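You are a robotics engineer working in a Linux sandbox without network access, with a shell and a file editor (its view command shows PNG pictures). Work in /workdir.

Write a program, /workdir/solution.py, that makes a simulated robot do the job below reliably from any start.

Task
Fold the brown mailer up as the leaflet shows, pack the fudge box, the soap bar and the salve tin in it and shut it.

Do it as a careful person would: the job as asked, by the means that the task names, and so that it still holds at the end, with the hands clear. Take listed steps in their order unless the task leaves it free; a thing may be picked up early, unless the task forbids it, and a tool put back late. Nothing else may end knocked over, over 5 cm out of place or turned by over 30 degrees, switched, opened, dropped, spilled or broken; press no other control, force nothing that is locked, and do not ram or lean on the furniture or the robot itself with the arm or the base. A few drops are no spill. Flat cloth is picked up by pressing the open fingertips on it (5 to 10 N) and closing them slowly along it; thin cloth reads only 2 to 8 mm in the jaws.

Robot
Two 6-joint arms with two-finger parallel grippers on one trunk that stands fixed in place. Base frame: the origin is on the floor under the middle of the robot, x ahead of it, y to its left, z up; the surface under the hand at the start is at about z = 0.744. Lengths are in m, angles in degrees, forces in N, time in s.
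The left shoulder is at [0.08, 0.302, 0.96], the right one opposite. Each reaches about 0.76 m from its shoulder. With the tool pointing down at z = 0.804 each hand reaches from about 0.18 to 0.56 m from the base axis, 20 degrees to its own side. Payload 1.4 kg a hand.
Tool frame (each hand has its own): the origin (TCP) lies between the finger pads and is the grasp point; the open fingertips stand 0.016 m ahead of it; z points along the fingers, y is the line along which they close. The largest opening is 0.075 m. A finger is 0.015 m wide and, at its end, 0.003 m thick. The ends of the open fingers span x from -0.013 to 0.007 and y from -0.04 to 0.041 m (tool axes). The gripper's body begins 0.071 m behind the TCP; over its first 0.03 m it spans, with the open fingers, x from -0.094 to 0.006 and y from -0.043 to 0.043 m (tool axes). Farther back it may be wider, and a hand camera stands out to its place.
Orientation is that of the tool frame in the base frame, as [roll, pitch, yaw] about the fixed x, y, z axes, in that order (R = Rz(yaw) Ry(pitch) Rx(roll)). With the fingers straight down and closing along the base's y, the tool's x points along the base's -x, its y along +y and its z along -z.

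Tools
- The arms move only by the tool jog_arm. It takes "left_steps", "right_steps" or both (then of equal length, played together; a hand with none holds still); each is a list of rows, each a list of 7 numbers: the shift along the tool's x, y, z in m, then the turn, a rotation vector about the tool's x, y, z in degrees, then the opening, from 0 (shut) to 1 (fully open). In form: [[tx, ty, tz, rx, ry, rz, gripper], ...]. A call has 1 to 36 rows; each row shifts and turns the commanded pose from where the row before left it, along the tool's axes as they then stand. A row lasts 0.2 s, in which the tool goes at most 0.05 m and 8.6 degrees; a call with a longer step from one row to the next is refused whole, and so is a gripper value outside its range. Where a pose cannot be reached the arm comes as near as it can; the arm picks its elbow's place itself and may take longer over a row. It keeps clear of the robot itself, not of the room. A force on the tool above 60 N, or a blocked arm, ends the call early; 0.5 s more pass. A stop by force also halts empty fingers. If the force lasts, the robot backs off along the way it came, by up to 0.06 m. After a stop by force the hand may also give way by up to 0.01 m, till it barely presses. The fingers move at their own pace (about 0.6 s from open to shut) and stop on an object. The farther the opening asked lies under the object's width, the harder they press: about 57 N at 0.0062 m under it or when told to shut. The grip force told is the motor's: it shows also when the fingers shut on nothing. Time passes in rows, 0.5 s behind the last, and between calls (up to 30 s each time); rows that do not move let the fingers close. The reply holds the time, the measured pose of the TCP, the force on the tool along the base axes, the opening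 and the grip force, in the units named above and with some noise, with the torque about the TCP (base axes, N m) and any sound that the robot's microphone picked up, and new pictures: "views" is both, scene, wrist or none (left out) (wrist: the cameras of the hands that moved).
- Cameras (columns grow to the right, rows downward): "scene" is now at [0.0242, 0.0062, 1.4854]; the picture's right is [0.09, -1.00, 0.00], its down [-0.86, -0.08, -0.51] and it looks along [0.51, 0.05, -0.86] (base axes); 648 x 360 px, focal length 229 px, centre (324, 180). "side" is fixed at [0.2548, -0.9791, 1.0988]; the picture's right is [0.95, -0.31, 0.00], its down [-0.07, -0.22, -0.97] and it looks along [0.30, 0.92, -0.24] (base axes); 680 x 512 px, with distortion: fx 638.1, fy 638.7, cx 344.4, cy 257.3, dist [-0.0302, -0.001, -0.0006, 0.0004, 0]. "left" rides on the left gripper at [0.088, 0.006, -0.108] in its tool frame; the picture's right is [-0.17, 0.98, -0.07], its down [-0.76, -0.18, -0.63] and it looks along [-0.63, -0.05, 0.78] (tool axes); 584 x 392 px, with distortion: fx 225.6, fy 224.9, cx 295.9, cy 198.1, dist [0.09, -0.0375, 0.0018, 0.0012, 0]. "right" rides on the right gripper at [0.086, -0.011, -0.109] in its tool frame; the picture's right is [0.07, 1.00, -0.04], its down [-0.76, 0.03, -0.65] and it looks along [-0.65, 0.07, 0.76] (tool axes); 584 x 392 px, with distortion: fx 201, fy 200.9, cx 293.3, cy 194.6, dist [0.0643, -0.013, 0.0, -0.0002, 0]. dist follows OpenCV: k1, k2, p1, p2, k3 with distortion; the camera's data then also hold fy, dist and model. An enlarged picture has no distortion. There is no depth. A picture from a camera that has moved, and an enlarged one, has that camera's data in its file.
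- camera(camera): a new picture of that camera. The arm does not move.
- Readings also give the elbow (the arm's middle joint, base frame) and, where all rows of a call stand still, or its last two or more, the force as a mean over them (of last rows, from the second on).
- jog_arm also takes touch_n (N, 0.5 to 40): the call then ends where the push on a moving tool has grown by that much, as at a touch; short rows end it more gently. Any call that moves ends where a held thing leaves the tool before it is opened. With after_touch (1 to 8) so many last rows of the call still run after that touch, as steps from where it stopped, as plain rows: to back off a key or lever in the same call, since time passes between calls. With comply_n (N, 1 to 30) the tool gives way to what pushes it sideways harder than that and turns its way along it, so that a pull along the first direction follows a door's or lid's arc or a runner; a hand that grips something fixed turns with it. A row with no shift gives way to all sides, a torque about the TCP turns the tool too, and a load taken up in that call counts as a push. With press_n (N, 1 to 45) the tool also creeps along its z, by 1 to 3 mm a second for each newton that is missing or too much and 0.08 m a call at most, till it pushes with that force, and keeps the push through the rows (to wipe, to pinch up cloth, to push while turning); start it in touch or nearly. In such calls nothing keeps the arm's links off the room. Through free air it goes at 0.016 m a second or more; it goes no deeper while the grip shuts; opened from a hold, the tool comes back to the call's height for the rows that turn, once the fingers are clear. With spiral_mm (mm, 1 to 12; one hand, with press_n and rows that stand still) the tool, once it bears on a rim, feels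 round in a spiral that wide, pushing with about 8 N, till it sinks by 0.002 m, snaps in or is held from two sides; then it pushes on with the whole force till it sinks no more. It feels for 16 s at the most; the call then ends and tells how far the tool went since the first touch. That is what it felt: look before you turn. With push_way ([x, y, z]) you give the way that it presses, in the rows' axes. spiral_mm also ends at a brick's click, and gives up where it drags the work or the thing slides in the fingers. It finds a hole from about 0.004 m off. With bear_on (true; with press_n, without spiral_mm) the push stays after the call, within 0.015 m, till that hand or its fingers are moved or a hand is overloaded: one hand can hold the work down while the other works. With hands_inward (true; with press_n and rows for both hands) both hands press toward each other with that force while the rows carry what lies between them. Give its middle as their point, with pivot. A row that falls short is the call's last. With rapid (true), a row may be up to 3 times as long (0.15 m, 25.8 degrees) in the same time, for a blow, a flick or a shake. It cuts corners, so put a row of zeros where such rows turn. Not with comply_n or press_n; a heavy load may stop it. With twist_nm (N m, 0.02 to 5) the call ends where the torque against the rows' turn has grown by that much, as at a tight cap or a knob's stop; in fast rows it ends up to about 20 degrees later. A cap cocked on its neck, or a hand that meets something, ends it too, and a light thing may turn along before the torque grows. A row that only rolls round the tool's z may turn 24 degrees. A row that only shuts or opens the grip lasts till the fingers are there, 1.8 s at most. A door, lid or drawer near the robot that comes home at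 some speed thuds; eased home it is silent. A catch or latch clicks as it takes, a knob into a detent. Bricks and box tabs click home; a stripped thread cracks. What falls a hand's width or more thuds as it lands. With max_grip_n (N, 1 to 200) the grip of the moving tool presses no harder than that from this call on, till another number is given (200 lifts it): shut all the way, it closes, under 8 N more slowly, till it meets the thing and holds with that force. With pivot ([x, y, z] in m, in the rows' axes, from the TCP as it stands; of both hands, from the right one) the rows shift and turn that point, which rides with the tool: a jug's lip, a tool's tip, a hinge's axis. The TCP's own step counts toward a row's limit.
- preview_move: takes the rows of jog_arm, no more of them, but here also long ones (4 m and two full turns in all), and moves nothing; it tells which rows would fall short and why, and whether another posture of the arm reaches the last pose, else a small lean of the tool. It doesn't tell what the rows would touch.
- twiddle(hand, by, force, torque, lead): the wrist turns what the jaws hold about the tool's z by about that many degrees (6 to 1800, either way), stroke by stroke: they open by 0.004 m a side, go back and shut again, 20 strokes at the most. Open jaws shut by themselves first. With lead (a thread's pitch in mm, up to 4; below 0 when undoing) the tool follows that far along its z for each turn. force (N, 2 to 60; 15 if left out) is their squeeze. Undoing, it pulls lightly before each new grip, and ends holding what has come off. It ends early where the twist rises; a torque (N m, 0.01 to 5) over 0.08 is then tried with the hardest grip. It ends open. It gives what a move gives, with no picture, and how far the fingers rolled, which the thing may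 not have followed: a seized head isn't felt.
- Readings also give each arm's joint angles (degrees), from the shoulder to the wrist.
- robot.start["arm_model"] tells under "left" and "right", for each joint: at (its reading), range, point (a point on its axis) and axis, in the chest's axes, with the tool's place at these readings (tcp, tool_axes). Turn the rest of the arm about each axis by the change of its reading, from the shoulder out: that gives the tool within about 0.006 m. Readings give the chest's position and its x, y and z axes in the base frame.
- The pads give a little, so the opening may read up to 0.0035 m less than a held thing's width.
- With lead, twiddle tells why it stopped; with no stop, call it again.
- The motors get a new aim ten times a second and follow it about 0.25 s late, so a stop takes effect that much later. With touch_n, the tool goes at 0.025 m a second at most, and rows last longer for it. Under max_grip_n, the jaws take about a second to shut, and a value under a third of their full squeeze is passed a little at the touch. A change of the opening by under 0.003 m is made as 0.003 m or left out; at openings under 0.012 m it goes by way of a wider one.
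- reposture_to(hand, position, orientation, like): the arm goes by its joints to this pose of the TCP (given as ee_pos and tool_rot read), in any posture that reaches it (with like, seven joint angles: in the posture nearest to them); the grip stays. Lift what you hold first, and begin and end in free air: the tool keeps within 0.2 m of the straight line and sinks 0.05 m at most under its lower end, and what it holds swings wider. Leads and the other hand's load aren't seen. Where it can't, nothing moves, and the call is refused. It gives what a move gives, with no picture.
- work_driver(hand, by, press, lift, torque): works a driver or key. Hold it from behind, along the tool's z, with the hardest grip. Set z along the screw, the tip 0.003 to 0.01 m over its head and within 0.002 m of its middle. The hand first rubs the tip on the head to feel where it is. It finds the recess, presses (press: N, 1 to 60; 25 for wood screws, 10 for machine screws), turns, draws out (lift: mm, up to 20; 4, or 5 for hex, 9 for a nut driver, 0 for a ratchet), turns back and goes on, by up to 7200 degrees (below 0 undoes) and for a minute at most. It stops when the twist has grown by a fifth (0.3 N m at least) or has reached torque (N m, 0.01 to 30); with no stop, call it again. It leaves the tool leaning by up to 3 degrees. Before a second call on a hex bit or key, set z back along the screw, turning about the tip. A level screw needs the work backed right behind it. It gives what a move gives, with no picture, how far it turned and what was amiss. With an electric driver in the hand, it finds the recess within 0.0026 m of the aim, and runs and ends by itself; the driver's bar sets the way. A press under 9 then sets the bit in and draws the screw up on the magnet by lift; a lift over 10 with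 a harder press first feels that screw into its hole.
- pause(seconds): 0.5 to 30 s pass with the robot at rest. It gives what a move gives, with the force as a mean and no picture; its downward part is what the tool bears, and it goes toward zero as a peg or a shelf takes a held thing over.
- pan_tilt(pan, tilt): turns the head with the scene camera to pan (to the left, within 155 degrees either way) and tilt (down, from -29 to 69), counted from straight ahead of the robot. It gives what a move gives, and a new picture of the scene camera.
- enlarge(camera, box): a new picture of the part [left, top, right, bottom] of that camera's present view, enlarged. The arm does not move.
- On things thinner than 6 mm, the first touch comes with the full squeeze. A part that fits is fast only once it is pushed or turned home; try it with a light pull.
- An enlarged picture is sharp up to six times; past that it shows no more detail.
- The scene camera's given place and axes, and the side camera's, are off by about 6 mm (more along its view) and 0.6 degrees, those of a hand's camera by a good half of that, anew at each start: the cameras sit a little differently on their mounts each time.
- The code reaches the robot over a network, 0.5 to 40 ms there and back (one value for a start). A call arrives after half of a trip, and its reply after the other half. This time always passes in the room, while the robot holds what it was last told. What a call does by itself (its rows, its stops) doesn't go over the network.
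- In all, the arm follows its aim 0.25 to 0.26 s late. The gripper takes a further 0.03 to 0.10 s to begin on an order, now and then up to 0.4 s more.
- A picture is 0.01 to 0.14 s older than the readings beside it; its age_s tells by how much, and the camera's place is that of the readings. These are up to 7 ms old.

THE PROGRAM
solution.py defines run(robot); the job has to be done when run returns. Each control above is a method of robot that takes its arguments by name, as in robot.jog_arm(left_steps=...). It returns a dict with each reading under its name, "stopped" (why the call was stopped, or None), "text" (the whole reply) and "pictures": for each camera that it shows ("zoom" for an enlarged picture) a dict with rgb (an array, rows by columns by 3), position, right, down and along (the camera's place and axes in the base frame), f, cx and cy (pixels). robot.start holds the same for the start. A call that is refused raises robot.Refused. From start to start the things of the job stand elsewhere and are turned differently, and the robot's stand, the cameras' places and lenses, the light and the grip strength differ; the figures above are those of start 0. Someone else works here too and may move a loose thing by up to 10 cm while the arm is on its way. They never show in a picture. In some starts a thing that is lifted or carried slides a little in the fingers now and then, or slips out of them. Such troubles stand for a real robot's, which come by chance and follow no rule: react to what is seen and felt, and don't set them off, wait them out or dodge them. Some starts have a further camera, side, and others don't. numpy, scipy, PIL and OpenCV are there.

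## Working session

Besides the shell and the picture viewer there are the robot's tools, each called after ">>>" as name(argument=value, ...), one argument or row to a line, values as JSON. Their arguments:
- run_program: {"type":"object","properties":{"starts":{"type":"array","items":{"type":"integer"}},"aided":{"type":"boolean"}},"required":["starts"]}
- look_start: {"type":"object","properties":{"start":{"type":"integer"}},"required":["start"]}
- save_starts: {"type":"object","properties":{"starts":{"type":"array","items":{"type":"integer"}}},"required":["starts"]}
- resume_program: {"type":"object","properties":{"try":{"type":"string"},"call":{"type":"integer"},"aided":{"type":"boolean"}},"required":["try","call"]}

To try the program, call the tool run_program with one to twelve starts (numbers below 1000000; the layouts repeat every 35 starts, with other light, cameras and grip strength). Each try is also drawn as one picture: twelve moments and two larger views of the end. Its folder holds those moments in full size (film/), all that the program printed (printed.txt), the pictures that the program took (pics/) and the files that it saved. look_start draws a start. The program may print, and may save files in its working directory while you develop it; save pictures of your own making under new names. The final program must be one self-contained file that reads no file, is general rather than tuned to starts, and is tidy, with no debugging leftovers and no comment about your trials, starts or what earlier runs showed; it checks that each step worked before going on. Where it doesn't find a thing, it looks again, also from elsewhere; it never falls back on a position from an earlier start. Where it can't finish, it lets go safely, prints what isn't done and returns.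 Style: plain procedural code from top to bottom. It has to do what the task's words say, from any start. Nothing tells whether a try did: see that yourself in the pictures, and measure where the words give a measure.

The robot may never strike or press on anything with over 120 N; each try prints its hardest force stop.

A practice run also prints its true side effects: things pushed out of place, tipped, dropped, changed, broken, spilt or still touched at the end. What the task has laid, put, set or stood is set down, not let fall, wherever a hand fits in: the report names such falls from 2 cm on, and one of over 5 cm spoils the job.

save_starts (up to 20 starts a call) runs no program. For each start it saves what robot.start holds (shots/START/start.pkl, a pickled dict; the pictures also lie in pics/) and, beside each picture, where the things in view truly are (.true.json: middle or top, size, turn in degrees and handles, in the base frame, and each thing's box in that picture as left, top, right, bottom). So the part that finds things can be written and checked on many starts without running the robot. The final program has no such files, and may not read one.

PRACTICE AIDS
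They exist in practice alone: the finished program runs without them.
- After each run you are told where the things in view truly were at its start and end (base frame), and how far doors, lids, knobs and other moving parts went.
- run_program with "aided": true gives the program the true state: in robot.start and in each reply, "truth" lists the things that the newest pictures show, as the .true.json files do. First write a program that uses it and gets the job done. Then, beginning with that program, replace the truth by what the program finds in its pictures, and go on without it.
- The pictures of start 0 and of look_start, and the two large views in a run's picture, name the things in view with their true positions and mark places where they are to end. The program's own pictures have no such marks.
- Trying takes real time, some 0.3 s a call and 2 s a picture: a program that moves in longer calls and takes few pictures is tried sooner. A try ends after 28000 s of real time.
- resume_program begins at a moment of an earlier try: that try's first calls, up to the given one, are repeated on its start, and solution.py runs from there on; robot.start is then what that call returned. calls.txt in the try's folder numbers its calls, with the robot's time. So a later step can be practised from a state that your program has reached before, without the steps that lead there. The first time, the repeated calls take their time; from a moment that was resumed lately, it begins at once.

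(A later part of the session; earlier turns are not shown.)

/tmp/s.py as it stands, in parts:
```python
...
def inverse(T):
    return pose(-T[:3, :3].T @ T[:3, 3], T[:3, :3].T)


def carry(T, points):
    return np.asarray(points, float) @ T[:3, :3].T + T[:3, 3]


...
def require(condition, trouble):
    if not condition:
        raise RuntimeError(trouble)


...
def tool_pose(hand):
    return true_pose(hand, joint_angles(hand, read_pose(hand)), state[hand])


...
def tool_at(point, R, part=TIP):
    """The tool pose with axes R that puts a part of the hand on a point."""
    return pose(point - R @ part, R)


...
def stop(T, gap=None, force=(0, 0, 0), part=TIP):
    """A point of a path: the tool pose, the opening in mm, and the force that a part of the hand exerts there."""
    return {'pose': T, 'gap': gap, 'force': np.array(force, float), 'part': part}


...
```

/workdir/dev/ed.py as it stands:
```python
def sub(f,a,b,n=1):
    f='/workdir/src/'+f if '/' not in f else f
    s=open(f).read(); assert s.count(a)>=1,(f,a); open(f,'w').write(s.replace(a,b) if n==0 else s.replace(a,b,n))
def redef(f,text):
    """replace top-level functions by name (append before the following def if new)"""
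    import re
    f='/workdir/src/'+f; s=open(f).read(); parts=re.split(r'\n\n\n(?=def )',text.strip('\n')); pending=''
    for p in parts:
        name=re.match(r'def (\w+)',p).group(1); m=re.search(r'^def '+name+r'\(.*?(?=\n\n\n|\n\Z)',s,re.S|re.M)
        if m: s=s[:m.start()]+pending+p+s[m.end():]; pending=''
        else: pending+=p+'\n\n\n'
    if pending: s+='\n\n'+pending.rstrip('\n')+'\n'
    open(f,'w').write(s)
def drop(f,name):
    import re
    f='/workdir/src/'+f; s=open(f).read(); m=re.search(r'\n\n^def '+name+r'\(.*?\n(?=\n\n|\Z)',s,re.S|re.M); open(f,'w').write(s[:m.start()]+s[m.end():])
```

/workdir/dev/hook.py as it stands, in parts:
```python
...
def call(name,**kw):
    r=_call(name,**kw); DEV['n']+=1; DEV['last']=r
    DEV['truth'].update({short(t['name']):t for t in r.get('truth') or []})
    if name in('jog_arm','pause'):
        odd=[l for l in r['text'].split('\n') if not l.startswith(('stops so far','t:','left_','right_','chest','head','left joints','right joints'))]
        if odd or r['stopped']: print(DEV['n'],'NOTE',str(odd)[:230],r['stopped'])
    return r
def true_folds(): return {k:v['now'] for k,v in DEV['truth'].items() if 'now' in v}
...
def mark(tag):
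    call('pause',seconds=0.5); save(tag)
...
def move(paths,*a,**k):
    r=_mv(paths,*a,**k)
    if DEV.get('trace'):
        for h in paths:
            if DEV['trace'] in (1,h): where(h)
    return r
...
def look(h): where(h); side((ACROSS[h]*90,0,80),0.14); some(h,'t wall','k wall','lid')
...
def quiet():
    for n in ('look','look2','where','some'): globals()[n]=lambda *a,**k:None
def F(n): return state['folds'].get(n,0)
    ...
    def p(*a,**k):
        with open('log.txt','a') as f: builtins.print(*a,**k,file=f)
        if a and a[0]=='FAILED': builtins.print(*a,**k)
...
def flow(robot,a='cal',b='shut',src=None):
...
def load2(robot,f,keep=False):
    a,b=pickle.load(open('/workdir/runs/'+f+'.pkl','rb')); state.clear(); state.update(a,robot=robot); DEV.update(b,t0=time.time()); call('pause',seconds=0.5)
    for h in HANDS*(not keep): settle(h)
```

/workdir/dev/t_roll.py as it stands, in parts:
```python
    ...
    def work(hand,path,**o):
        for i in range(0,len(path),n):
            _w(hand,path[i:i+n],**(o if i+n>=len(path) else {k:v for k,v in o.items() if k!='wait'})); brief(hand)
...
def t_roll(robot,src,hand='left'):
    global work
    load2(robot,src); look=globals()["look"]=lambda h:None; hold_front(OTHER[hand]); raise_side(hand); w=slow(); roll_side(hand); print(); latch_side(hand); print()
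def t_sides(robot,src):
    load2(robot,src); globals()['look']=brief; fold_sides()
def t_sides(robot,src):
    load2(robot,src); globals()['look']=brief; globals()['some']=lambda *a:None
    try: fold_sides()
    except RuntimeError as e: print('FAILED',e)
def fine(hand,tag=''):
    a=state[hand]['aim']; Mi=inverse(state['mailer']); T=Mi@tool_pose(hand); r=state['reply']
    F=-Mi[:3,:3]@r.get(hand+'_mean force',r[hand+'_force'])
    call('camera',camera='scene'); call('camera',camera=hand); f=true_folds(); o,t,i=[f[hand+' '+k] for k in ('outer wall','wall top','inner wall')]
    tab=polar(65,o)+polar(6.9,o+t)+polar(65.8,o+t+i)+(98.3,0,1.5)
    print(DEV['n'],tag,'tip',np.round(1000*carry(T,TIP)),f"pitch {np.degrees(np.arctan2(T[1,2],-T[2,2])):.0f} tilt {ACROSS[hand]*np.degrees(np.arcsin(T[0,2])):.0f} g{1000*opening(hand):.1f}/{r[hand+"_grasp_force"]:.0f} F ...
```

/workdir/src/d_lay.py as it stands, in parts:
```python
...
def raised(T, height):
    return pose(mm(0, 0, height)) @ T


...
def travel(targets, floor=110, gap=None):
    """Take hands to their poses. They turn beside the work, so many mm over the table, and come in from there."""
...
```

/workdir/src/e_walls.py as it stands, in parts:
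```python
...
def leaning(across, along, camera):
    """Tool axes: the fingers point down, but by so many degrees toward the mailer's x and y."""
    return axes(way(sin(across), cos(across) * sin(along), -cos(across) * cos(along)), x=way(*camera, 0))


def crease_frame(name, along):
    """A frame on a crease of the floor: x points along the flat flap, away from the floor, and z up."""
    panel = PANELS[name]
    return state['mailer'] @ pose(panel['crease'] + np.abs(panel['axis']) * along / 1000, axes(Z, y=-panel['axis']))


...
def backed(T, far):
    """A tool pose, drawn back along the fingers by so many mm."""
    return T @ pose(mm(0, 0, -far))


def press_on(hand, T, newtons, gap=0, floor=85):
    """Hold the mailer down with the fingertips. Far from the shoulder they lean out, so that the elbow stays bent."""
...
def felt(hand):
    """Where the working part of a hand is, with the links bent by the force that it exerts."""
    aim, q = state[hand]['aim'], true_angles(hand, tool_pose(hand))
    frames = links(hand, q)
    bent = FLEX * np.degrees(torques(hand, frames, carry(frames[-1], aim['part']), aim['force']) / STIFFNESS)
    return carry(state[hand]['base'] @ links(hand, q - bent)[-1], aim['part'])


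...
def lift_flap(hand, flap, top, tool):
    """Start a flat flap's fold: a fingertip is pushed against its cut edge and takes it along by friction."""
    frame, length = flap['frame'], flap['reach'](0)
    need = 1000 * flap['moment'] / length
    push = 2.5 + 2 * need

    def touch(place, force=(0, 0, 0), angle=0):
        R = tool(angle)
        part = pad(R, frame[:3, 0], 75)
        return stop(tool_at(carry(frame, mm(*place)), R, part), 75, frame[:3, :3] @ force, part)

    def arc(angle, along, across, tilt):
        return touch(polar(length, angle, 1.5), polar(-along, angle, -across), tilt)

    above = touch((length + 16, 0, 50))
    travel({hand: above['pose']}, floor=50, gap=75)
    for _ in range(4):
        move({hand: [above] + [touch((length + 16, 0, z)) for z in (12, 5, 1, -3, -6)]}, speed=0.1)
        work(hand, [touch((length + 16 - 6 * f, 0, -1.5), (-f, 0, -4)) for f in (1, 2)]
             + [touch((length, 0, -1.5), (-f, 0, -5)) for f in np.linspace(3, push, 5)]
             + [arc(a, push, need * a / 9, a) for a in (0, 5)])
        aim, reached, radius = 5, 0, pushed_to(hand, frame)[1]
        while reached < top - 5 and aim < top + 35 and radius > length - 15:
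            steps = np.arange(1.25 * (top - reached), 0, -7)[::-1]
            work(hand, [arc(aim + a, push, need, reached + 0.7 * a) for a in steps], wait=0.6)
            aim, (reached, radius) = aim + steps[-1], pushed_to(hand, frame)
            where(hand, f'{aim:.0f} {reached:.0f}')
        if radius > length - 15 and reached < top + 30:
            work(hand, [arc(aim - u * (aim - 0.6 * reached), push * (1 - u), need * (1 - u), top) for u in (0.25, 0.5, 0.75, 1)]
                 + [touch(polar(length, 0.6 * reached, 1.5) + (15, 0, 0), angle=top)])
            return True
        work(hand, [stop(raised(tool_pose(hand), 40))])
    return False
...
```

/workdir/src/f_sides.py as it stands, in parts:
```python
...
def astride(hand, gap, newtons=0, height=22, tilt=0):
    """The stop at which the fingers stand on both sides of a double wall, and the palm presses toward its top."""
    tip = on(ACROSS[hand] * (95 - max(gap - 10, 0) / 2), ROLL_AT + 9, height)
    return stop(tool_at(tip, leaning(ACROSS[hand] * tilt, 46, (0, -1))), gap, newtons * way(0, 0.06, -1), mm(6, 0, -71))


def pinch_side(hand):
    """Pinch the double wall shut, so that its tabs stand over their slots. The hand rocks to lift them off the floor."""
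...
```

>>> resume_program(
  try="134_start77",
  call=272,
  aided=true,
)

```text
start 77: the program ran to its end; ended at 437 s after 24 calls; force stops 0; side effects: farm box front is still touched; farm box left side is still touched; farm box left inner is still touched; farm box left roll is still touched; picture: runs/137_start77/film.png
truly, at the start (base frame, m): brown mailer middle [0.43, -0.096, 0.749], turned 6.0 degrees; fudge box middle [0.646, 0.25, 0.758], turned -129.0 degrees; brown mailer inside top [0.429, -0.092, 0.751], turned 6.0 degrees; soap bar middle [0.499, 0.264, 0.758], turned -7.0 degrees; salve tin middle [0.378, -0.332, 0.757], turned 83.0 degrees; brown mailer left front ear middle [0.319, -0.199, 0.749], turned to -0.0 degrees (shut 90.0, open 0.0); brown mailer left lid wing middle [0.299, 0.073, 0.749], turned to 0.0 degrees (shut 90.0, open 0.0); brown mailer lid middle [0.41, 0.084, 0.749], turned to -0.0 degrees (shut 90.0, open 0.0); brown mailer left outer wall middle [0.3, -0.11, 0.749], turned to -0.0 degrees (shut 90.0, open 0.0); brown mailer front wall middle [0.44, -0.187, 0.749], turned to 0.0 degrees (shut 90.0, open 0.0); brown mailer tuck flap middle [0.4, 0.17, 0.749], turned to -0.0 degrees (shut 90.0, open 0.0); brown mailer left wall top middle [0.264, -0.114, 0.749], turned to 0.0 degrees (shut 90.0, open 0.0); brown mailer left back ear middle [0.299, -0.02, 0.749], turned to 0.0 degrees (shut 90.0, open 0.0); brown mailer left inner wall middle [0.229, -0.118, 0.749], turned to 0.0 degrees (shut 90.0, open 0.0); brown mailer back wall middle [0.42, -0.005, 0.749], turned to -0.0 degrees (shut 90.0, open 0.0); brown mailer right lid wing middle [0.52, 0.097, 0.749], turned to 0.0 degrees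 (shut 90.0, open 0.0)
truly, at the end (base frame, m): brown mailer middle [0.413, 0.003, 0.749], turned -89.0 degrees; fudge box middle [0.431, 0.446, 0.758], turned -128.0 degrees; brown mailer inside top [0.417, 0.003, 0.751], turned -89.0 degrees; soap bar middle [0.557, 0.422, 0.758], turned -6.0 degrees; salve tin middle [0.378, -0.332, 0.757], turned 83.0 degrees; brown mailer left outer wall middle [0.412, 0.101, 0.782], turned to 90.5 degrees (shut 90.0, open 0.0); brown mailer left inner wall middle [0.412, 0.091, 0.785], turned to 103.7 degrees (shut 90.0, open 0.0); brown mailer left back ear middle [0.445, 0.097, 0.781], turned to 92.2 degrees (shut 90.0, open 0.0); brown mailer right front ear middle [0.382, -0.093, 0.78], turned to 89.1 degrees (shut 90.0, open 0.0); brown mailer left wall top middle [0.412, 0.097, 0.815], turned to 70.1 degrees (shut 90.0, open 0.0); brown mailer left front ear middle [0.38, 0.096, 0.78], turned to 92.4 degrees (shut 90.0, open 0.0); brown mailer front wall middle [0.354, 0.002, 0.781], turned to 91.0 degrees (shut 90.0, open 0.0); brown mailer right back ear middle [0.447, -0.091, 0.781], turned to 91.2 degrees (shut 90.0, open 0.0); brown mailer right outer wall middle [0.414, -0.128, 0.749], turned to 0.0 degrees (shut 90.0, open 0.0); brown mailer back wall middle [0.472, 0.003, 0.782], turned to 89.2 degrees (shut 90.0, open 0.0); brown mailer left lid wing middle [0.479, 0.115, 0.872], turned to 0.2 degrees (shut 90.0, open 0.0)
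truly, parts that move: brown mailer left front ear turns from 90 (shut) to 0 (open) degrees: -0 at the start, -0 to 92.4 on the way, 92.4 at the end; brown mailer left lid wing turns from 90 (shut) to 0 (open) degrees: 0 at the start, 0 to 0.2 on the way, 0.2 at the end; brown mailer lid turns from 90 (shut) to 0 (open) degrees: -0 at the start, -0 to -0 on the way, -0 at the end; brown mailer left outer wall turns from 90 (shut) to 0 (open) degrees: -0 at the start, -0 to 90.5 on the way, 90.5 at the end; brown mailer front wall turns from 90 (shut) to 0 (open) degrees: 0 at the start, 0 to 91.2 on the way, 91 at the end; brown mailer tuck flap turns from 90 (shut) to 0 (open) degrees: -0 at the start, -0 to -0 on the way, -0 at the end; brown mailer left wall top turns from 90 (shut) to 0 (open) degrees: 0 at the start, 0 to 70.1 on the way, 70.1 at the end; brown mailer left back ear turns from 90 (shut) to 0 (open) degrees: 0 at the start, 0 to 92.2 on the way, 92.2 at the end
275 pinch tip [-97.  30.  23.] pitch 46 tilt 1 g8.4/36 F [-1. -1.  0.] 90.1 66.7 113.2 tab 91.8,3.4
278 ease tip [-94.  29.  23.] pitch 46 tilt 0 g12.7/2 F [ 2.  1. -1.] 89.8 66.1 109.9 tab 87.4,3.7
281 4 tip [-95.  29.  20.] pitch 46 tilt 0 g12.7/1 F [ 2.  3. -8.] 89.8 68.1 108.2 tab 87.7,3.4
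284 0 tip [-98.  23.  10.] pitch 44 tilt 1 g12.7/1 F [  1.   5. -28.] 89.8 69.7 106.9 tab 87.9,3.2
287 4 tip [-97.  23.  11.] pitch 44 tilt 4 g14.6/11 F [  5.   5. -28.] 90.4 68.9 107.8 tab 88.1,3.2
290 8 tip [-98.  23.  10.] pitch 45 tilt 8 g17.0/28 F [  7.   8. -28.] 90.4 68.6 109.9 tab 90.1,3.2
293 12 tip [-100.   24.   10.] pitch 45 tilt 12 g20.5/45 F [ 13.  12. -29.] 90.4 69.5 110.5 tab 91.8,3.1
296 open tip [-97.  26.  12.] pitch 45 tilt 13 g28.8/31 F [  6.   7. -28.] 90.5 70.1 103.7 tab 84.7,3.3
```

```bash
cd /workdir && cat > solution.py <<'EOF'
exec(open('/workdir/dev/hook.py').read()); exec(open('/workdir/dev/t_roll.py').read())
def run(robot):
    hand='left'; load2(robot,'134_start77/S_pinched',True); quiet(); fine(hand,'pinch')
    def w(s,tag,**k): work(hand,[s],wait=0.8,**k); fine(hand,tag)
    w(astride(hand,12),'ease')
    w(astride(hand,12,4,17),4)
    w(astride(hand,12,26,17),26)
    for t in (0,4,8,12):
        w(astride(hand, 0, 26, 17, t),t)
    w(dict(astride(hand, 10.5, 26, 17, 8),gap=26),'open')
EOF
```

```text
(no output)
```

>>> resume_program(
  try="134_start77",
  call=272,
  aided=true,
)

```text
start 77: the program ran to its end; ended at 439 s after 27 calls; force stops 0; side effects: farm box front is still touched; farm box left side is still touched; farm box left roll is still touched; picture: runs/138_start77/film.png
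truly, at the start (base frame, m): brown mailer middle [0.43, -0.096, 0.749], turned 6.0 degrees; fudge box middle [0.646, 0.25, 0.758], turned -129.0 degrees; brown mailer inside top [0.429, -0.092, 0.751], turned 6.0 degrees; soap bar middle [0.499, 0.264, 0.758], turned -7.0 degrees; salve tin middle [0.378, -0.332, 0.757], turned 83.0 degrees; brown mailer left front ear middle [0.319, -0.199, 0.749], turned to -0.0 degrees (shut 90.0, open 0.0); brown mailer left lid wing middle [0.299, 0.073, 0.749], turned to 0.0 degrees (shut 90.0, open 0.0); brown mailer lid middle [0.41, 0.084, 0.749], turned to -0.0 degrees (shut 90.0, open 0.0); brown mailer left outer wall middle [0.3, -0.11, 0.749], turned to -0.0 degrees (shut 90.0, open 0.0); brown mailer front wall middle [0.44, -0.187, 0.749], turned to 0.0 degrees (shut 90.0, open 0.0); brown mailer tuck flap middle [0.4, 0.17, 0.749], turned to -0.0 degrees (shut 90.0, open 0.0); brown mailer left wall top middle [0.264, -0.114, 0.749], turned to 0.0 degrees (shut 90.0, open 0.0); brown mailer left back ear middle [0.299, -0.02, 0.749], turned to 0.0 degrees (shut 90.0, open 0.0); brown mailer left inner wall middle [0.229, -0.118, 0.749], turned to 0.0 degrees (shut 90.0, open 0.0); brown mailer back wall middle [0.42, -0.005, 0.749], turned to -0.0 degrees (shut 90.0, open 0.0); brown mailer right lid wing middle [0.52, 0.097, 0.749], turned to 0.0 degrees (shut 90.0, open 0.0)
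truly, at the end (base frame, m): brown mailer middle [0.413, 0.003, 0.749], turned -89.0 degrees; fudge box middle [0.431, 0.446, 0.758], turned -128.0 degrees; brown mailer inside top [0.417, 0.003, 0.751], turned -89.0 degrees; soap bar middle [0.557, 0.422, 0.758], turned -6.0 degrees; salve tin middle [0.378, -0.332, 0.757], turned 83.0 degrees; brown mailer left inner wall middle [0.412, 0.094, 0.783], turned to 94.0 degrees (shut 90.0, open 0.0); brown mailer left outer wall middle [0.412, 0.101, 0.782], turned to 89.6 degrees (shut 90.0, open 0.0); brown mailer left back ear middle [0.445, 0.098, 0.781], turned to 89.5 degrees (shut 90.0, open 0.0); brown mailer left wall top middle [0.412, 0.098, 0.815], turned to 85.6 degrees (shut 90.0, open 0.0); brown mailer right front ear middle [0.382, -0.093, 0.78], turned to 89.1 degrees (shut 90.0, open 0.0); brown mailer left front ear middle [0.38, 0.098, 0.78], turned to 89.5 degrees (shut 90.0, open 0.0); brown mailer front wall middle [0.355, 0.002, 0.781], turned to 91.1 degrees (shut 90.0, open 0.0); brown mailer right back ear middle [0.447, -0.091, 0.781], turned to 91.2 degrees (shut 90.0, open 0.0); brown mailer right outer wall middle [0.414, -0.128, 0.749], turned to 0.0 degrees (shut 90.0, open 0.0); brown mailer back wall middle [0.473, 0.003, 0.782], turned to 88.7 degrees (shut 90.0, open 0.0); brown mailer left lid wing middle [0.48, 0.115, 0.872], turned to 0.2 degrees (shut 90.0, open 0.0)
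truly, parts that move: brown mailer left front ear turns from 90 (shut) to 0 (open) degrees: -0 at the start, -0 to 89.9 on the way, 89.5 at the end; brown mailer left lid wing turns from 90 (shut) to 0 (open) degrees: 0 at the start, 0 to 0.2 on the way, 0.2 at the end; brown mailer lid turns from 90 (shut) to 0 (open) degrees: -0 at the start, -0 to -0 on the way, -0 at the end; brown mailer left outer wall turns from 90 (shut) to 0 (open) degrees: -0 at the start, -0 to 90.4 on the way, 89.6 at the end; brown mailer front wall turns from 90 (shut) to 0 (open) degrees: 0 at the start, 0 to 91.2 on the way, 91.1 at the end; brown mailer tuck flap turns from 90 (shut) to 0 (open) degrees: -0 at the start, -0 to -0 on the way, -0 at the end; brown mailer left wall top turns from 90 (shut) to 0 (open) degrees: 0 at the start, 0 to 85.6 on the way, 85.6 at the end; brown mailer left back ear turns from 90 (shut) to 0 (open) degrees: 0 at the start, 0 to 90 on the way, 89.5 at the end
275 pinch tip [-97.  30.  23.] pitch 46 tilt 1 g8.4/36 F [-1. -1.  0.] 90.1 66.7 113.2 tab 91.8,3.4
278 ease tip [-95.  29.  23.] pitch 46 tilt 0 g11.8/2 F [ 1.  1. -1.] 89.9 66.3 110.8 tab 88.7,3.6
281 4 tip [-96.  28.  20.] pitch 46 tilt 0 g11.8/2 F [ 2.  2. -7.] 89.8 69.5 107.9 tab 88.9,3.2
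284 26 tip [-99.  22.  10.] pitch 44 tilt 1 g11.8/2 F [  2.   4. -28.] 90.0 69.5 107.9 tab 88.9,3.2
287 0 tip [-100.   22.    9.] pitch 44 tilt 1 g8.7/37 F [ -0.   4. -28.] 90.2 74.6 105.7 tab 92.0,2.5
290 4 tip [-97.  22.  10.] pitch 44 tilt 4 g9.3/41 F [  7.   9. -29.] 90.4 76.7 103.5 tab 91.8,2.2
291 NOTE ['heard: click, click'] None
293 8 tip [-98.  23.  10.] pitch 45 tilt 7 g13.3/46 F [ 15.  13. -30.] 90.4 80.2 100.1 tab 91.8,1.8
296 12 tip [-100.   23.    9.] pitch 45 tilt 11 g19.2/48 F [ 15.  13. -30.] 90.4 81.8 98.6 tab 91.9,1.6
299 open tip [-98.  25.  12.] pitch 46 tilt 9 g26.4/1 F [ -4.   1. -23.] 89.6 85.6 94.0 tab 91.0,1.3
```

```bash
cd /workdir && cat > /tmp/e.py <<'EOF'
exec(open('/workdir/dev/ed.py').read())
redef('f_sides.py', '''
def latch_side(hand):
    """The palm presses on the wall while the fingers hold it loosely, then pinch and pry it, till both tabs click."""
    before = state['clicks']
    work(hand, [astride(hand, 24, 1, 44), astride(hand, 27, 2, 32)])
    for loose, newtons in ((10.5, 26), (11.5, 29), (10, 32), (11, 32)):
        if state['clicks'] >= before + 2 or not pinch_side(hand):
            break
        work(hand, [astride(hand, loose)] * 4 + [astride(hand, loose, 4, 17)])
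        for gap, tilt in ((loose, 0), (0, 0), (0, 8), (17, 3)):
            if state['clicks'] < before + 2:
                work(hand, [dict(astride(hand, 0, newtons, 17, tilt), gap=gap)], wait=0.8)
                look(hand)
        work(hand, [astride(hand, 16, 3, 17)])
    free = astride(hand, 26, 0, 26)
    work(hand, [free, free, stop(raised(backed(free['pose'], 40), 45))], max_grip_n=200)
    require(state['clicks'] > before, f'the tabs of the {hand} wall did not click home')
''')
EOF
python3 /tmp/e.py
cat > solution.py <<'EOF'
exec(open('/workdir/dev/hook.py').read()); exec(open('/workdir/dev/t_roll.py').read())
def run(robot): t_sides(robot,'117_start78/S_ears')
EOF
grep -a SAVED runs/117_start78/log.txt
```

```text
SAVED cal at call 37 t=68 real=104
SAVED clear at call 68 t=104 real=168
85 blank [377. -20.] -12.4 | SAVED laid at call 87 t=126 real=208
SAVED front at call 252 t=431 real=745
SAVED back at call 287 t=491 real=834
SAVED ears at call 374 t=620 real=1177
```

>>> resume_program(
  try="117_start78",
  call=374,
  aided=true,
)

```text
start 78: the program ran to its end; ended at 793 s after 151 calls; force stops 0; side effects: none; picture: runs/139_start78/film.png
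truly, at the start (base frame, m): brown mailer middle [0.368, 0.042, 0.74], turned 1.0 degrees; fudge box middle [0.269, 0.497, 0.75], turned 164.0 degrees; brown mailer inside top [0.368, 0.046, 0.742], turned 1.0 degrees; soap bar middle [0.511, 0.309, 0.749], turned 45.0 degrees; salve tin middle [0.492, -0.259, 0.748], turned 139.0 degrees; brown mailer lid middle [0.364, 0.223, 0.74], turned to -0.0 degrees (shut 90.0, open 0.0); brown mailer left lid wing middle [0.253, 0.222, 0.74], turned to 0.0 degrees (shut 90.0, open 0.0); brown mailer tuck flap middle [0.363, 0.31, 0.74], turned to -0.0 degrees (shut 90.0, open 0.0); brown mailer back wall middle [0.366, 0.134, 0.74], turned to -0.0 degrees (shut 90.0, open 0.0); brown mailer left back ear middle [0.245, 0.13, 0.74], turned to 0.0 degrees (shut 90.0, open 0.0); brown mailer right lid wing middle [0.476, 0.226, 0.74], turned to 0.0 degrees (shut 90.0, open 0.0); brown mailer right back ear middle [0.487, 0.134, 0.74], turned to 0.0 degrees (shut 90.0, open 0.0); brown mailer left outer wall middle [0.237, 0.04, 0.74], turned to -0.0 degrees (shut 90.0, open 0.0); brown mailer left wall top middle [0.201, 0.039, 0.74], turned to -0.0 degrees (shut 90.0, open 0.0); brown mailer left inner wall middle [0.166, 0.038, 0.74], turned to -0.0 degrees (shut 90.0, open 0.0); brown mailer right outer wall middle [0.499, 0.044, 0.74], turned to -0.0 degrees (shut 90.0, open 0.0)
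truly, at the end (base frame, m): brown mailer middle [0.412, -0.005, 0.74], turned -90.0 degrees; fudge box middle [0.269, 0.497, 0.75], turned 164.0 degrees; brown mailer inside top [0.416, -0.005, 0.742], turned -90.0 degrees; soap bar middle [0.554, 0.419, 0.749], turned 45.0 degrees; salve tin middle [0.449, -0.332, 0.748], turned 138.0 degrees; brown mailer right wall top middle [0.412, -0.1, 0.805], turned to 92.3 degrees (shut 90.0, open 0.0); brown mailer right lid wing middle [0.479, -0.115, 0.863], turned to 0.1 degrees (shut 90.0, open 0.0); brown mailer right outer wall middle [0.412, -0.103, 0.773], turned to 89.6 degrees (shut 90.0, open 0.0); brown mailer right front ear middle [0.38, -0.1, 0.771], turned to 89.5 degrees (shut 90.0, open 0.0); brown mailer right inner wall middle [0.412, -0.096, 0.773], turned to 87.1 degrees (shut 90.0, open 0.0); brown mailer right back ear middle [0.445, -0.1, 0.772], turned to 89.5 degrees (shut 90.0, open 0.0); brown mailer left wall top middle [0.411, 0.091, 0.805], turned to 89.5 degrees (shut 90.0, open 0.0); brown mailer left front ear middle [0.379, 0.09, 0.771], turned to 89.5 degrees (shut 90.0, open 0.0); brown mailer left outer wall middle [0.411, 0.094, 0.773], turned to 89.6 degrees (shut 90.0, open 0.0); brown mailer left lid wing middle [0.477, 0.107, 0.863], turned to 0.2 degrees (shut 90.0, open 0.0); brown mailer left inner wall middle [0.411, 0.087, 0.773], turned to 89.8 degrees (shut 90.0, open 0.0)
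truly, parts that move: brown mailer lid turns from 90 (shut) to 0 (open) degrees: -0 at the start, -18.4 to 1.7 on the way, -5.5 at the end; brown mailer left lid wing turns from 90 (shut) to 0 (open) degrees: 0 at the start, 0 to 0.2 on the way, 0.2 at the end; brown mailer tuck flap turns from 90 (shut) to 0 (open) degrees: -0 at the start, -0 to 38 on the way, 16.5 at the end; brown mailer back wall turns from 90 (shut) to 0 (open) degrees: -0 at the start, -0 to 158.5 on the way, 88.5 at the end; brown mailer left back ear turns from 90 (shut) to 0 (open) degrees: 0 at the start, -65.9 to 152 on the way, 89.5 at the end; brown mailer right lid wing turns from 90 (shut) to 0 (open) degrees: 0 at the start, 0 to 0.1 on the way, 0.1 at the end; brown mailer right back ear turns from 90 (shut) to 0 (open) degrees: 0 at the start, -65.9 to 152.9 on the way, 89.5 at the end; brown mailer left outer wall turns from 90 (shut) to 0 (open) degrees: -0 at the start, -0 to 90.5 on the way, 89.6 at the end
slide 383 t=630 moved 0,-1,-0.5 fw=91 | err 1.0,-1.1,-0.4 true rfe=94 rwt=0
right_back_wall 389 t=639 moved 0,0,0.0 bw=89 | err 0.9,-1.0,-0.4 true rfe=94
394 44 62 left at [-188.9  -39.4   52.5] err [28.  -8.4  1.9] F [-0.4 -1.8  0.5] gap 75.0 q [  9.  22. 125.  19.  60.  14.]
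398 44 52 left at [-201.2  -32.1   52.2] err [15.7 -1.1  1.6] F [ 2.6 -1.8 -0.4] gap 75.0 q [  8.  21. 125.  18.  63.  13.]
raise_side 405 t=666 moved -2,0,-0.3 low=88 lwt=20 liw=16 | err -1.8,-1.1,-0.4 true lwt=26 liw=12 rfe=94 row=0
409 -8,42 lag -4,4 g22 89 75 96 | 413 -7,21 lag -1,-1 g9 90 69 111 | 417 -5,10 lag -0,-1 g11 90 70 108 | 420 -5,10 lag -0,-1 g10 90 69 109 | 423 -9,10 lag -1,-2 g14 90 69 110 | 426 -13,12 lag 4,-3 g19 90 76 95 | 430 -8,22 lag -0,-1 g9 90 68 112 | 434 -6,10 lag 0,-1 g12 90 70 108 | 437 -5,10 lag 0,-1 g10 90 69 109 | 440 -9,9 lag -1,-2 g14 90 69 110 | 443 -11,11 lag 3,-2 g17 90 70 109 | 447 -8,21 lag -0,-1 g9 90 68 112 | 449 NOTE ['heard: click, click'] None
451 -4,7 lag 0,1 g10 90 90 91 | release 459 t=720 moved 1,3,-1.5  | err 0.0,-0.1,-0.5 true rfe=94
slide 466 t=729 moved 2,-1,-0.8 fw=90 | err -0.3,0.0,-0.2 true rfe=94
471 44 58 right at [192.7 -36.3  52.8] err [-24.1  -5.3   2.1] F [-0.6 -1.9  0.9] gap 74.5 q [  9.  18. 128.  17.  62.  16.]
raise_side 478 t=748 moved -2,-1,0.5 row=88 rwt=18 riw=14 | err -1.6,-1.2,-0.1 true 
482 -9,42 lag -2,5 g20 89 77 93 | 486 -8,23 lag 1,-2 g9 90 69 111 | 490 -10,9 lag 3,0 g12 90 69 108 | 493 -9,11 lag 3,-2 g10 90 69 109 | 496 -12,8 lag 1,-0 g14 90 69 110 | 499 -17,11 lag 6,-3 g19 90 75 96 | 503 -8,20 lag 1,-0 g9 90 69 111 | 507 -10,8 lag 3,0 g12 90 70 109 | 510 -8,8 lag 3,0 g10 90 69 110 | 513 -12,7 lag 2,-0 g14 90 72 108 | 514 NOTE ['heard: click, click'] None
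516 -13,9 lag 5,-0 g17 90 92 88 | release 524 t=792 moved -1,1,1.0  | err 0.3,-0.2,-0.4 true
```

```bash
cd /workdir && cat > /tmp/e.py <<'EOF'
exec(open('/workdir/dev/ed.py').read())
redef('f_sides.py', '''
def latch_side(hand):
    """The palm presses on the wall while the fingers hold it loosely, then pinch and pry it, till both tabs click."""
    before = state['clicks']
    work(hand, [astride(hand, 24, 1, 44), astride(hand, 27, 2, 32)])
    for loose, newtons in ((10, 26), (9.4, 29), (10.6, 32), (9.7, 32), (10.2, 32)):
        if state['clicks'] >= before + 2 or not pinch_side(hand):
            break
        work(hand, [astride(hand, loose, tilt=1)] * 4 + [astride(hand, loose, 4, 17, 1)])
        pry = [astride(hand, 0, share * newtons, 17, tilt) for share, tilt in ((1, 0), (1, 0), (1, 0), (0, 0), (0, 0), (1, 10))]
        for path in ([astride(hand, loose, newtons, 17, 1)], pry, [dict(astride(hand, 0, newtons, 17, 5), gap=18)]):
            if state['clicks'] < before + 2:
                work(hand, path, wait=0.8)
                look(hand)
        work(hand, [astride(hand, 16, 3, 17)])
    free = astride(hand, 26, 0, 26)
    work(hand, [free, free, stop(raised(backed(free['pose'], 40), 45))], max_grip_n=200)
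    require(state['clicks'] > before, f'the tabs of the {hand} wall did not click home')
''')
EOF
python3 /tmp/e.py; sed -n '/SAVED laid/,/SAVED back/p' runs/117_start78/log.txt | cut -c1-130 | sed -n '1,14p;45,70p'
```

```text
85 blank [377. -20.] -12.4 | SAVED laid at call 87 t=126 real=208
94 58 84 right at [ 23.9 -63.4  61.2] err [ 3.9 31.6  6. ] F [0.7 1.1 0.8] gap 74.9 q [ 22.  26. 116.  15.  61.  38.]
98 58 83 right at [ 25.2 -64.7  61.2] err [ 5.2 30.3  6. ] F [1.  1.  0.7] gap 74.9 q [ 22.  26. 116.  15.  61.  38.]
102 58 83 right at [ 23.5 -64.6  59.6] err [ 3.5 30.4  4.5] F [0.7 0.8 0.6] gap 74.9 q [ 22.  26. 117.  15.  61.  38.]
106 58 83 right at [ 25.2 -64.4  59.7] err [ 5.2 30.6  4.5] F [0.4 1.1 1.1] gap 74.9 q [ 22.  26. 117.  15.  61.  38.]
fold_front_wall 111 t=177 moved 0,0,0.0 lfe=-26 rfe=-2 | err -0.1,-0.3,-0.0 true lfe=0
119 58 84 right at [ 24.3 -63.   61. ] err [ 4.3 32.   5.9] F [1.1 1.2 0.5] gap 74.9 q [ 22.  26. 116.  15.  61.  38.]
123 58 83 right at [ 24.1 -63.7  59.6] err [ 4.1 31.3  4.4] F [0.1 0.9 0.6] gap 74.9 q [ 22.  26. 117.  15.  61.  38.]
127 58 85 right at [ 25.4 -61.9  61.2] err [ 5.4 33.   6. ] F [-0.5  0.1  0.6] gap 74.9 q [ 22.  26. 116.  14.  61.  38.]
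131 58 84 right at [ 23.7 -62.9  59.1] err [ 3.7 32.1  3.9] F [-0.1  0.2  1.7] gap 74.9 q [ 22.  27. 117.  14.  61.  38.]
fold_front_wall 136 t=226 moved -0,-1,0.0 lfe=-28 rfe=-2 | err -0.4,-0.8,-0.1 true lfe=0
144 58 84 right at [ 24.9 -63.3  60.3] err [ 4.9 31.6  5.1] F [1.2 1.1 0.5] gap 74.9 q [ 22.  26. 116.  15.  61.  38.]
148 58 83 right at [ 23.7 -63.4  58.4] err [ 3.7 31.5  3.3] F [0.2 0.7 1.3] gap 74.9 q [ 22.  26. 117.  14.  61.  38.]
152 58 84 right at [ 23.7 -63.4  60.3] err [ 3.7 31.6  5.1] F [-0.1  0.6  1.1] gap 74.9 q [ 22.  26. 117.  14.  61.  38.]
```

```bash
cd /workdir && sed -n '/SAVED laid/,/SAVED back/p' runs/117_start78/log.txt | cut -c1-130 | sed -n '22,40p'; for d in runs/117_* runs/123_*; do echo -n "$(basename $d): "; sed -n '/SAVED laid/,/SAVED back/p' $d/log.txt | grep -E "^[0-9]+ [0-9]+ -?[0-9]+ (right|left) at" | awk '{printf "%s%s/%s ", substr($4,1,1),$2,$3}' | cut -c1-150; echo; done
```

```text
194 58 85 right at [ 25.6 -62.3  60.6] err [ 5.6 32.7  5.4] F [0.8 0.7 0.7] gap 74.9 q [ 22.  26. 117.  14.  61.  38.]
198 58 86 right at [ 25.1 -61.3  59.4] err [ 5.1 33.6  4.2] F [-0.2  0.8  1.3] gap 74.9 q [ 22.  26. 117.  14.  61.  38.]
202 58 85 right at [ 25.8 -62.3  59.2] err [ 5.8 32.6  4. ] F [0.5 0.9 0.8] gap 74.9 q [ 22.  26. 117.  14.  61.  38.]
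206 58 86 right at [ 24.9 -61.5  60.1] err [ 4.9 33.5  4.9] F [0.1 0.2 1.1] gap 74.9 q [ 22.  26. 117.  14.  61.  38.]
fold_front_wall 211 t=372 moved 0,-0,0.0 lfe=-28 rfe=-2 | err -0.5,-1.0,-0.1 true lfe=0
FAILED front 212 t=372 RuntimeError('the front wall does not stay up') ['fold_front_wall:175']
Trouble in raising the front wall: the front wall does not stay up
run 219 t=378 moved 0,0,0.0 lfe=-28 lbe=-2 low=2 | err -0.8,0.1,-12.7 true 
227 58 57 right at [ 20.5 -86.   47.7] err [ 0.5  9.  -7.5] F [2.2 4.8 0.9] gap 75.0 q [ 21.  27. 117.  18.  65.  37.]
     fw=28
     l=-0 t=0 bw=0 lbe=0 rbe=0 fw=159 lfe=-72 rfe=-72
fold_front_wall 250 t=429 moved 0,0,0.0 fw=92 lfe=-40 rfe=-40 | err -0.4,-0.7,-0.1 true 
SAVED front at call 252 t=431 real=745
258 58 39 left at [ -2.  279.8  37.1] err [ -2.    8.7 -12.6] F [ -1.7 -12.6  -2.7] gap 75.0 q [  1.  48.  83.  56.  63. -14.]
fold_back_wall 263 t=452 moved 0,-1,0.0 t=15 | err -0.4,-1.1,-0.2 true 
     l=-18 t=15 bw=158 lbe=-66 rbe=-66 fw=94 lfe=-40 rfe=-40
fold_back_wall 285 t=489 moved -0,-1,0.0 bw=93 l=-3 t=11 lbe=-34 rbe=8 | err -0.7,-1.1,-0.1 true t=16
SAVED back at call 287 t=491 real=834
117_start74: r58/40 l58/40 

117_start75: r58/42 l58/44 

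117_start76: r58/45 l58/40 

117_start77: r58/39 l58/42 

117_start78: r58/84 r58/83 r58/83 r58/83 r58/84 r58/83 r58/85 r58/84 r58/84 r58/83 r58/84 r58/84 r58/84 r58/85 r58/85 r58/85 r58/85 r58/86 r58/85 r58/86 r58/57 l58

117_start79: r58/42 l58/39 

117_start80: r58/44 l58/48 

117_start81: r58/41 l58/40 

117_start82: r58/43 l58/43 

117_start83: r58/38 l58/44 

117_start85: r58/86 r58/58 l58/38 

117_start86: r58/43 l58/33 l68/36 l75/37 

123_start76: r58/46 l58/42 

123_start77: r58/37 r64/41 l58/41 

123_start80: r58/39 l58/43 

123_start82: r58/45 l58/40 

123_start87: r58/38 l58/37 

123_start88: r58/39 l58/40 

123_start89: r58/41 l58/42 

123_start90: r58/41 l58/39 

123_start92: r58/34 r68/39 l58/45 

123_start93: r58/37 l58/45 

123_start94: r58/37 r64/40 l58/42 

123_start95: r58/36 r65/40 l58/37 l64/38 
```

```bash
cd /workdir && cat > solution.py <<'EOF'
exec(open('/workdir/dev/hook.py').read())
def run(robot):
    global work
    load2(robot,'117_start78/S_laid'); quiet()
    wall = {'name': 'front wall', 'frame': crease_frame('front wall', 20), 'moment': 0.25, 'depth': 14,
                'reach': lambda a: 64.6, 'tool': lambda a: leaning(0, np.interp(a, (90, 150), (30, 15)), (-1, 0))}
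    press_on('left', tool_at(on(10, 30, 3), leaning(0, -45, (-1, 0))), 26)
    travel({'right': tool_at(on(20, -120, 70), wall['tool'](0))}, floor=60)
    mark('hold')
    _w=work
    def work(hand,path,**o):
        for s in path:
            _w(hand,[s]); fr=inverse(wall['frame']); p=1000*carry(fr,felt(hand)); T=fr@tool_pose(hand); r=state['reply']; F=-fr[:3,:3]@r[hand+'_force']; c=fr[:3,:3]@s['force']
            call('camera',camera='right'); 
            print(f"{p[0]:.0f},{p[2]:.1f} tilt {np.degrees(np.arctan2(-T[0,2],-T[2,2])):.0f} F {F[0]:.0f},{F[2]:.0f} cmd {c[0]:.0f},{c[2]:.0f} fw {true_folds()['front wall']:.0f}",end=' | ')
            if not s['force'].any(): raise SystemExit
    lift_flap('right', wall, 42, lambda a: leaning(0, np.clip(a, 6, 30), (-1, 0)))
EOF
```

```text
(no output)
```

>>> resume_program(
  try="117_start78",
  call=87,
  aided=true,
)

```text
start 78: the program ran to its end; ended at 158 s after 45 calls; force stops 0; side effects: farm box is still touched; picture: runs/140_start78/film.png
truly, at the start (base frame, m): brown mailer middle [0.368, 0.042, 0.74], turned 1.0 degrees; fudge box middle [0.269, 0.497, 0.75], turned 164.0 degrees; brown mailer inside top [0.368, 0.046, 0.742], turned 1.0 degrees; soap bar middle [0.511, 0.309, 0.749], turned 45.0 degrees; salve tin middle [0.492, -0.259, 0.748], turned 139.0 degrees; brown mailer lid middle [0.364, 0.223, 0.74], turned to -0.0 degrees (shut 90.0, open 0.0); brown mailer left lid wing middle [0.253, 0.222, 0.74], turned to 0.0 degrees (shut 90.0, open 0.0); brown mailer tuck flap middle [0.363, 0.31, 0.74], turned to -0.0 degrees (shut 90.0, open 0.0); brown mailer back wall middle [0.366, 0.134, 0.74], turned to -0.0 degrees (shut 90.0, open 0.0); brown mailer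 left back ear middle [0.245, 0.13, 0.74], turned to 0.0 degrees (shut 90.0, open 0.0); brown mailer right lid wing middle [0.476, 0.226, 0.74], turned to 0.0 degrees (shut 90.0, open 0.0); brown mailer right back ear middle [0.487, 0.134, 0.74], turned to 0.0 degrees (shut 90.0, open 0.0); brown mailer left outer wall middle [0.237, 0.04, 0.74], turned to -0.0 degrees (shut 90.0, open 0.0); brown mailer left wall top middle [0.201, 0.039, 0.74], turned to -0.0 degrees (shut 90.0, open 0.0); brown mailer left inner wall middle [0.166, 0.038, 0.74], turned to -0.0 degrees (shut 90.0, open 0.0); brown mailer right outer wall middle [0.499, 0.044, 0.74], turned to -0.0 degrees (shut 90.0, open 0.0)
truly, at the end (base frame, m): brown mailer middle [0.378, -0.023, 0.74], turned -13.0 degrees; fudge box middle [0.269, 0.497, 0.75], turned 164.0 degrees; brown mailer inside top [0.379, -0.019, 0.742], turned -13.0 degrees; soap bar middle [0.554, 0.419, 0.749], turned 45.0 degrees; salve tin middle [0.449, -0.332, 0.748], turned 138.0 degrees; brown mailer back wall middle [0.399, 0.066, 0.74], turned to 0.0 degrees (shut 90.0, open 0.0); brown mailer right back ear middle [0.517, 0.038, 0.74], turned to 0.0 degrees (shut 90.0, open 0.0); brown mailer right outer wall middle [0.506, -0.052, 0.74], turned to 0.0 degrees (shut 90.0, open 0.0); brown mailer front wall middle [0.359, -0.112, 0.741], turned to 0.2 degrees (shut 90.0, open 0.0); brown mailer left back ear middle [0.28, 0.091, 0.74], turned to 0.0 degrees (shut 90.0, open 0.0); brown mailer lid middle [0.418, 0.154, 0.74], turned to -0.0 degrees (shut 90.0, open 0.0); brown mailer left outer wall middle [0.251, 0.005, 0.74], turned to 0.0 degrees (shut 90.0, open 0.0); brown mailer right wall top middle [0.541,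 -0.06, 0.74], turned to 0.0 degrees (shut 90.0, open 0.0); brown mailer right front ear middle [0.477, -0.138, 0.741], turned to 0.0 degrees (shut 90.0, open 0.0); brown mailer right lid wing middle [0.527, 0.13, 0.74], turned to 0.0 degrees (shut 90.0, open 0.0); brown mailer left wall top middle [0.216, 0.013, 0.74], turned to -0.0 degrees (shut 90.0, open 0.0)
truly, parts that move: brown mailer lid turns from 90 (shut) to 0 (open) degrees: -0 at the start, -0 to -0 on the way, -0 at the end; brown mailer left lid wing turns from 90 (shut) to 0 (open) degrees: 0 at the start, 0 to 0 on the way, -0 at the end; brown mailer tuck flap turns from 90 (shut) to 0 (open) degrees: -0 at the start, -0 to -0 on the way, 0 at the end; brown mailer back wall turns from 90 (shut) to 0 (open) degrees: -0 at the start, -0 to -0 on the way, 0 at the end; brown mailer left back ear turns from 90 (shut) to 0 (open) degrees: 0 at the start, 0 to 0 on the way, 0 at the end; brown mailer right lid wing turns from 90 (shut) to 0 (open) degrees: 0 at the start, 0 to 0 on the way, 0 at the end; brown mailer right back ear turns from 90 (shut) to 0 (open) degrees: 0 at the start, 0 to 0 on the way, 0 at the end; brown mailer left outer wall turns from 90 (shut) to 0 (open) degrees: -0 at the start, -0 to -0 on the way, 0 at the end
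SAVED hold at call 94 t=140 real=15
79,-2.0 tilt 5 F -3,-3 cmd -1,-4 fw 0 | 74,-2.1 tilt 5 F -4,-3 cmd -2,-4 fw 0 | 71,-1.7 tilt 5 F -2,-5 cmd -3,-5 fw 0 | 65,-1.9 tilt 6 F -4,-4 cmd -5,-5 fw 0 | 65,-1.9 tilt 7 F -6,-4 cmd -7,-5 fw -0 | 65,-2.0 tilt 7 F -9,-4 cmd -8,-5 fw -0 | 66,-2.1 tilt 7 F -11,-5 cmd -10,-5 fw -0 | 66,-2.1 tilt 7 F -10,-2 cmd -10,0 fw 0 | 66,5.3 tilt 7 F -10,2 cmd -10,1 fw 6 | 65,9.2 tilt 7 F -13,1 cmd -11,2 fw 10 | 64,14.9 tilt 8 F -8,3 cmd -11,1 fw 14 | 1,44.8 tilt 27 F 2,1 cmd -11,-0 fw 0 | -3,48.7 tilt 31 F 1,2 cmd -11,-2 fw 0 | 1,54.2 tilt 34 F 2,1 cmd -11,-3 fw 0 | 5,57.8 tilt 37 F 1,0 cmd -10,-4 fw 0 | 7,58.8 tilt 38 F 2,0 cmd -9,-5 fw 0 | 6,60.1 tilt 37 F -1,0 cmd -9,-7 fw 0 | 4,101.8 tilt 37 F -1,3 cmd 0,0 fw 0 |
```

```bash
cd /workdir && cat > /tmp/e.py <<'EOF'
exec(open('/workdir/dev/ed.py').read())
sub('e_walls.py',"""    push = 2.5 + 2 * need

""","\n")
sub('e_walls.py',"""    for _ in range(4):
        move({hand: [above] +""","""    for push in 2.5 + need * np.array([2, 2.6, 3.2, 2.3]):
        move({hand: [above] +""")
sub('e_walls.py',"np.arange(1.25 * (top - reached), 0, -7)","np.arange(1.2 * (top - reached), 0, -7)")
sub('e_walls.py',"reached + 0.7 * a)","max(reached, 8) + 0.7 * a)")
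EOF
python3 /tmp/e.py; sed -n '/^def lift_flap/,/^def push_flap/p' src/e_walls.py | head -8; cat > solution.py <<'EOF'
exec(open('/workdir/dev/hook.py').read()); exec(open('/workdir/dev/t_roll.py').read())
def run(robot): globals()['look']=brief; flow(robot,'front','box',src='117_start78/S_laid')
EOF
```

```text
def lift_flap(hand, flap, top, tool):
    """Start a flat flap's fold: a fingertip is pushed against its cut edge and takes it along by friction."""
    frame, length = flap['frame'], flap['reach'](0)
    need = 1000 * flap['moment'] / length

    def touch(place, force=(0, 0, 0), angle=0):
        R = tool(angle)
        part = pad(R, frame[:3, 0], 75)
```

>>> resume_program(
  try="117_start78",
  call=87,
  aided=true,
)

```text
start 78: the program ran to its end; ended at 734 s after 491 calls; force stops 0; side effects: none; picture: runs/141_start78/film.png
truly, at the start (base frame, m): brown mailer middle [0.368, 0.042, 0.74], turned 1.0 degrees; fudge box middle [0.269, 0.497, 0.75], turned 164.0 degrees; brown mailer inside top [0.368, 0.046, 0.742], turned 1.0 degrees; soap bar middle [0.511, 0.309, 0.749], turned 45.0 degrees; salve tin middle [0.492, -0.259, 0.748], turned 139.0 degrees; brown mailer lid middle [0.364, 0.223, 0.74], turned to -0.0 degrees (shut 90.0, open 0.0); brown mailer left lid wing middle [0.253, 0.222, 0.74], turned to 0.0 degrees (shut 90.0, open 0.0); brown mailer tuck flap middle [0.363, 0.31, 0.74], turned to -0.0 degrees (shut 90.0, open 0.0); brown mailer back wall middle [0.366, 0.134, 0.74], turned to -0.0 degrees (shut 90.0, open 0.0); brown mailer left back ear middle [0.245, 0.13, 0.74], turned to 0.0 degrees (shut 90.0, open 0.0); brown mailer right lid wing middle [0.476, 0.226, 0.74], turned to 0.0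 degrees (shut 90.0, open 0.0); brown mailer right back ear middle [0.487, 0.134, 0.74], turned to 0.0 degrees (shut 90.0, open 0.0); brown mailer left outer wall middle [0.237, 0.04, 0.74], turned to -0.0 degrees (shut 90.0, open 0.0); brown mailer left wall top middle [0.201, 0.039, 0.74], turned to -0.0 degrees (shut 90.0, open 0.0); brown mailer left inner wall middle [0.166, 0.038, 0.74], turned to -0.0 degrees (shut 90.0, open 0.0); brown mailer right outer wall middle [0.499, 0.044, 0.74], turned to -0.0 degrees (shut 90.0, open 0.0)
truly, at the end (base frame, m): brown mailer middle [0.408, -0.002, 0.74], turned -91.0 degrees; fudge box middle [0.269, 0.497, 0.75], turned 164.0 degrees; brown mailer inside top [0.412, -0.002, 0.742], turned -91.0 degrees; soap bar middle [0.554, 0.419, 0.749], turned 45.0 degrees; salve tin middle [0.449, -0.332, 0.748], turned 138.0 degrees
truly, parts that move: brown mailer lid turns from 90 (shut) to 0 (open) degrees: -0 at the start, -20.2 to 1.6 on the way, -6.5 at the end; brown mailer left lid wing turns from 90 (shut) to 0 (open) degrees: 0 at the start, 0 to 0.3 on the way, 0.3 at the end; brown mailer tuck flap turns from 90 (shut) to 0 (open) degrees: -0 at the start, -0 to 36.9 on the way, 15.7 at the end; brown mailer back wall turns from 90 (shut) to 0 (open) degrees: -0 at the start, -0 to 159.4 on the way, 89.9 at the end; brown mailer left back ear turns from 90 (shut) to 0 (open) degrees: 0 at the start, -68.7 to 153.1 on the way, 89.5 at the end; brown mailer right lid wing turns from 90 (shut) to 0 (open) degrees: 0 at the start, 0 to 0.1 on the way, 0.1 at the end; brown mailer right back ear turns from 90 (shut) to 0 (open) degrees: 0 at the start, -68.7 to 152 on the way, 87.6 at the end; brown mailer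 left outer wall turns from 90 (shut) to 0 (open) degrees: -0 at the start, -0 to 90.2 on the way, 89.6 at the end
FAILED box 417 t=571 RuntimeError('the right outer wall does not come up') ['fold_sides:166', 'raise_side:100']
FAILED box 494 t=647 RuntimeError('the right outer wall does not come up') ['fold_sides:166', 'raise_side:100']
FAILED box 571 t=723 RuntimeError('the right outer wall does not come up') ['fold_sides:166', 'raise_side:100']
```

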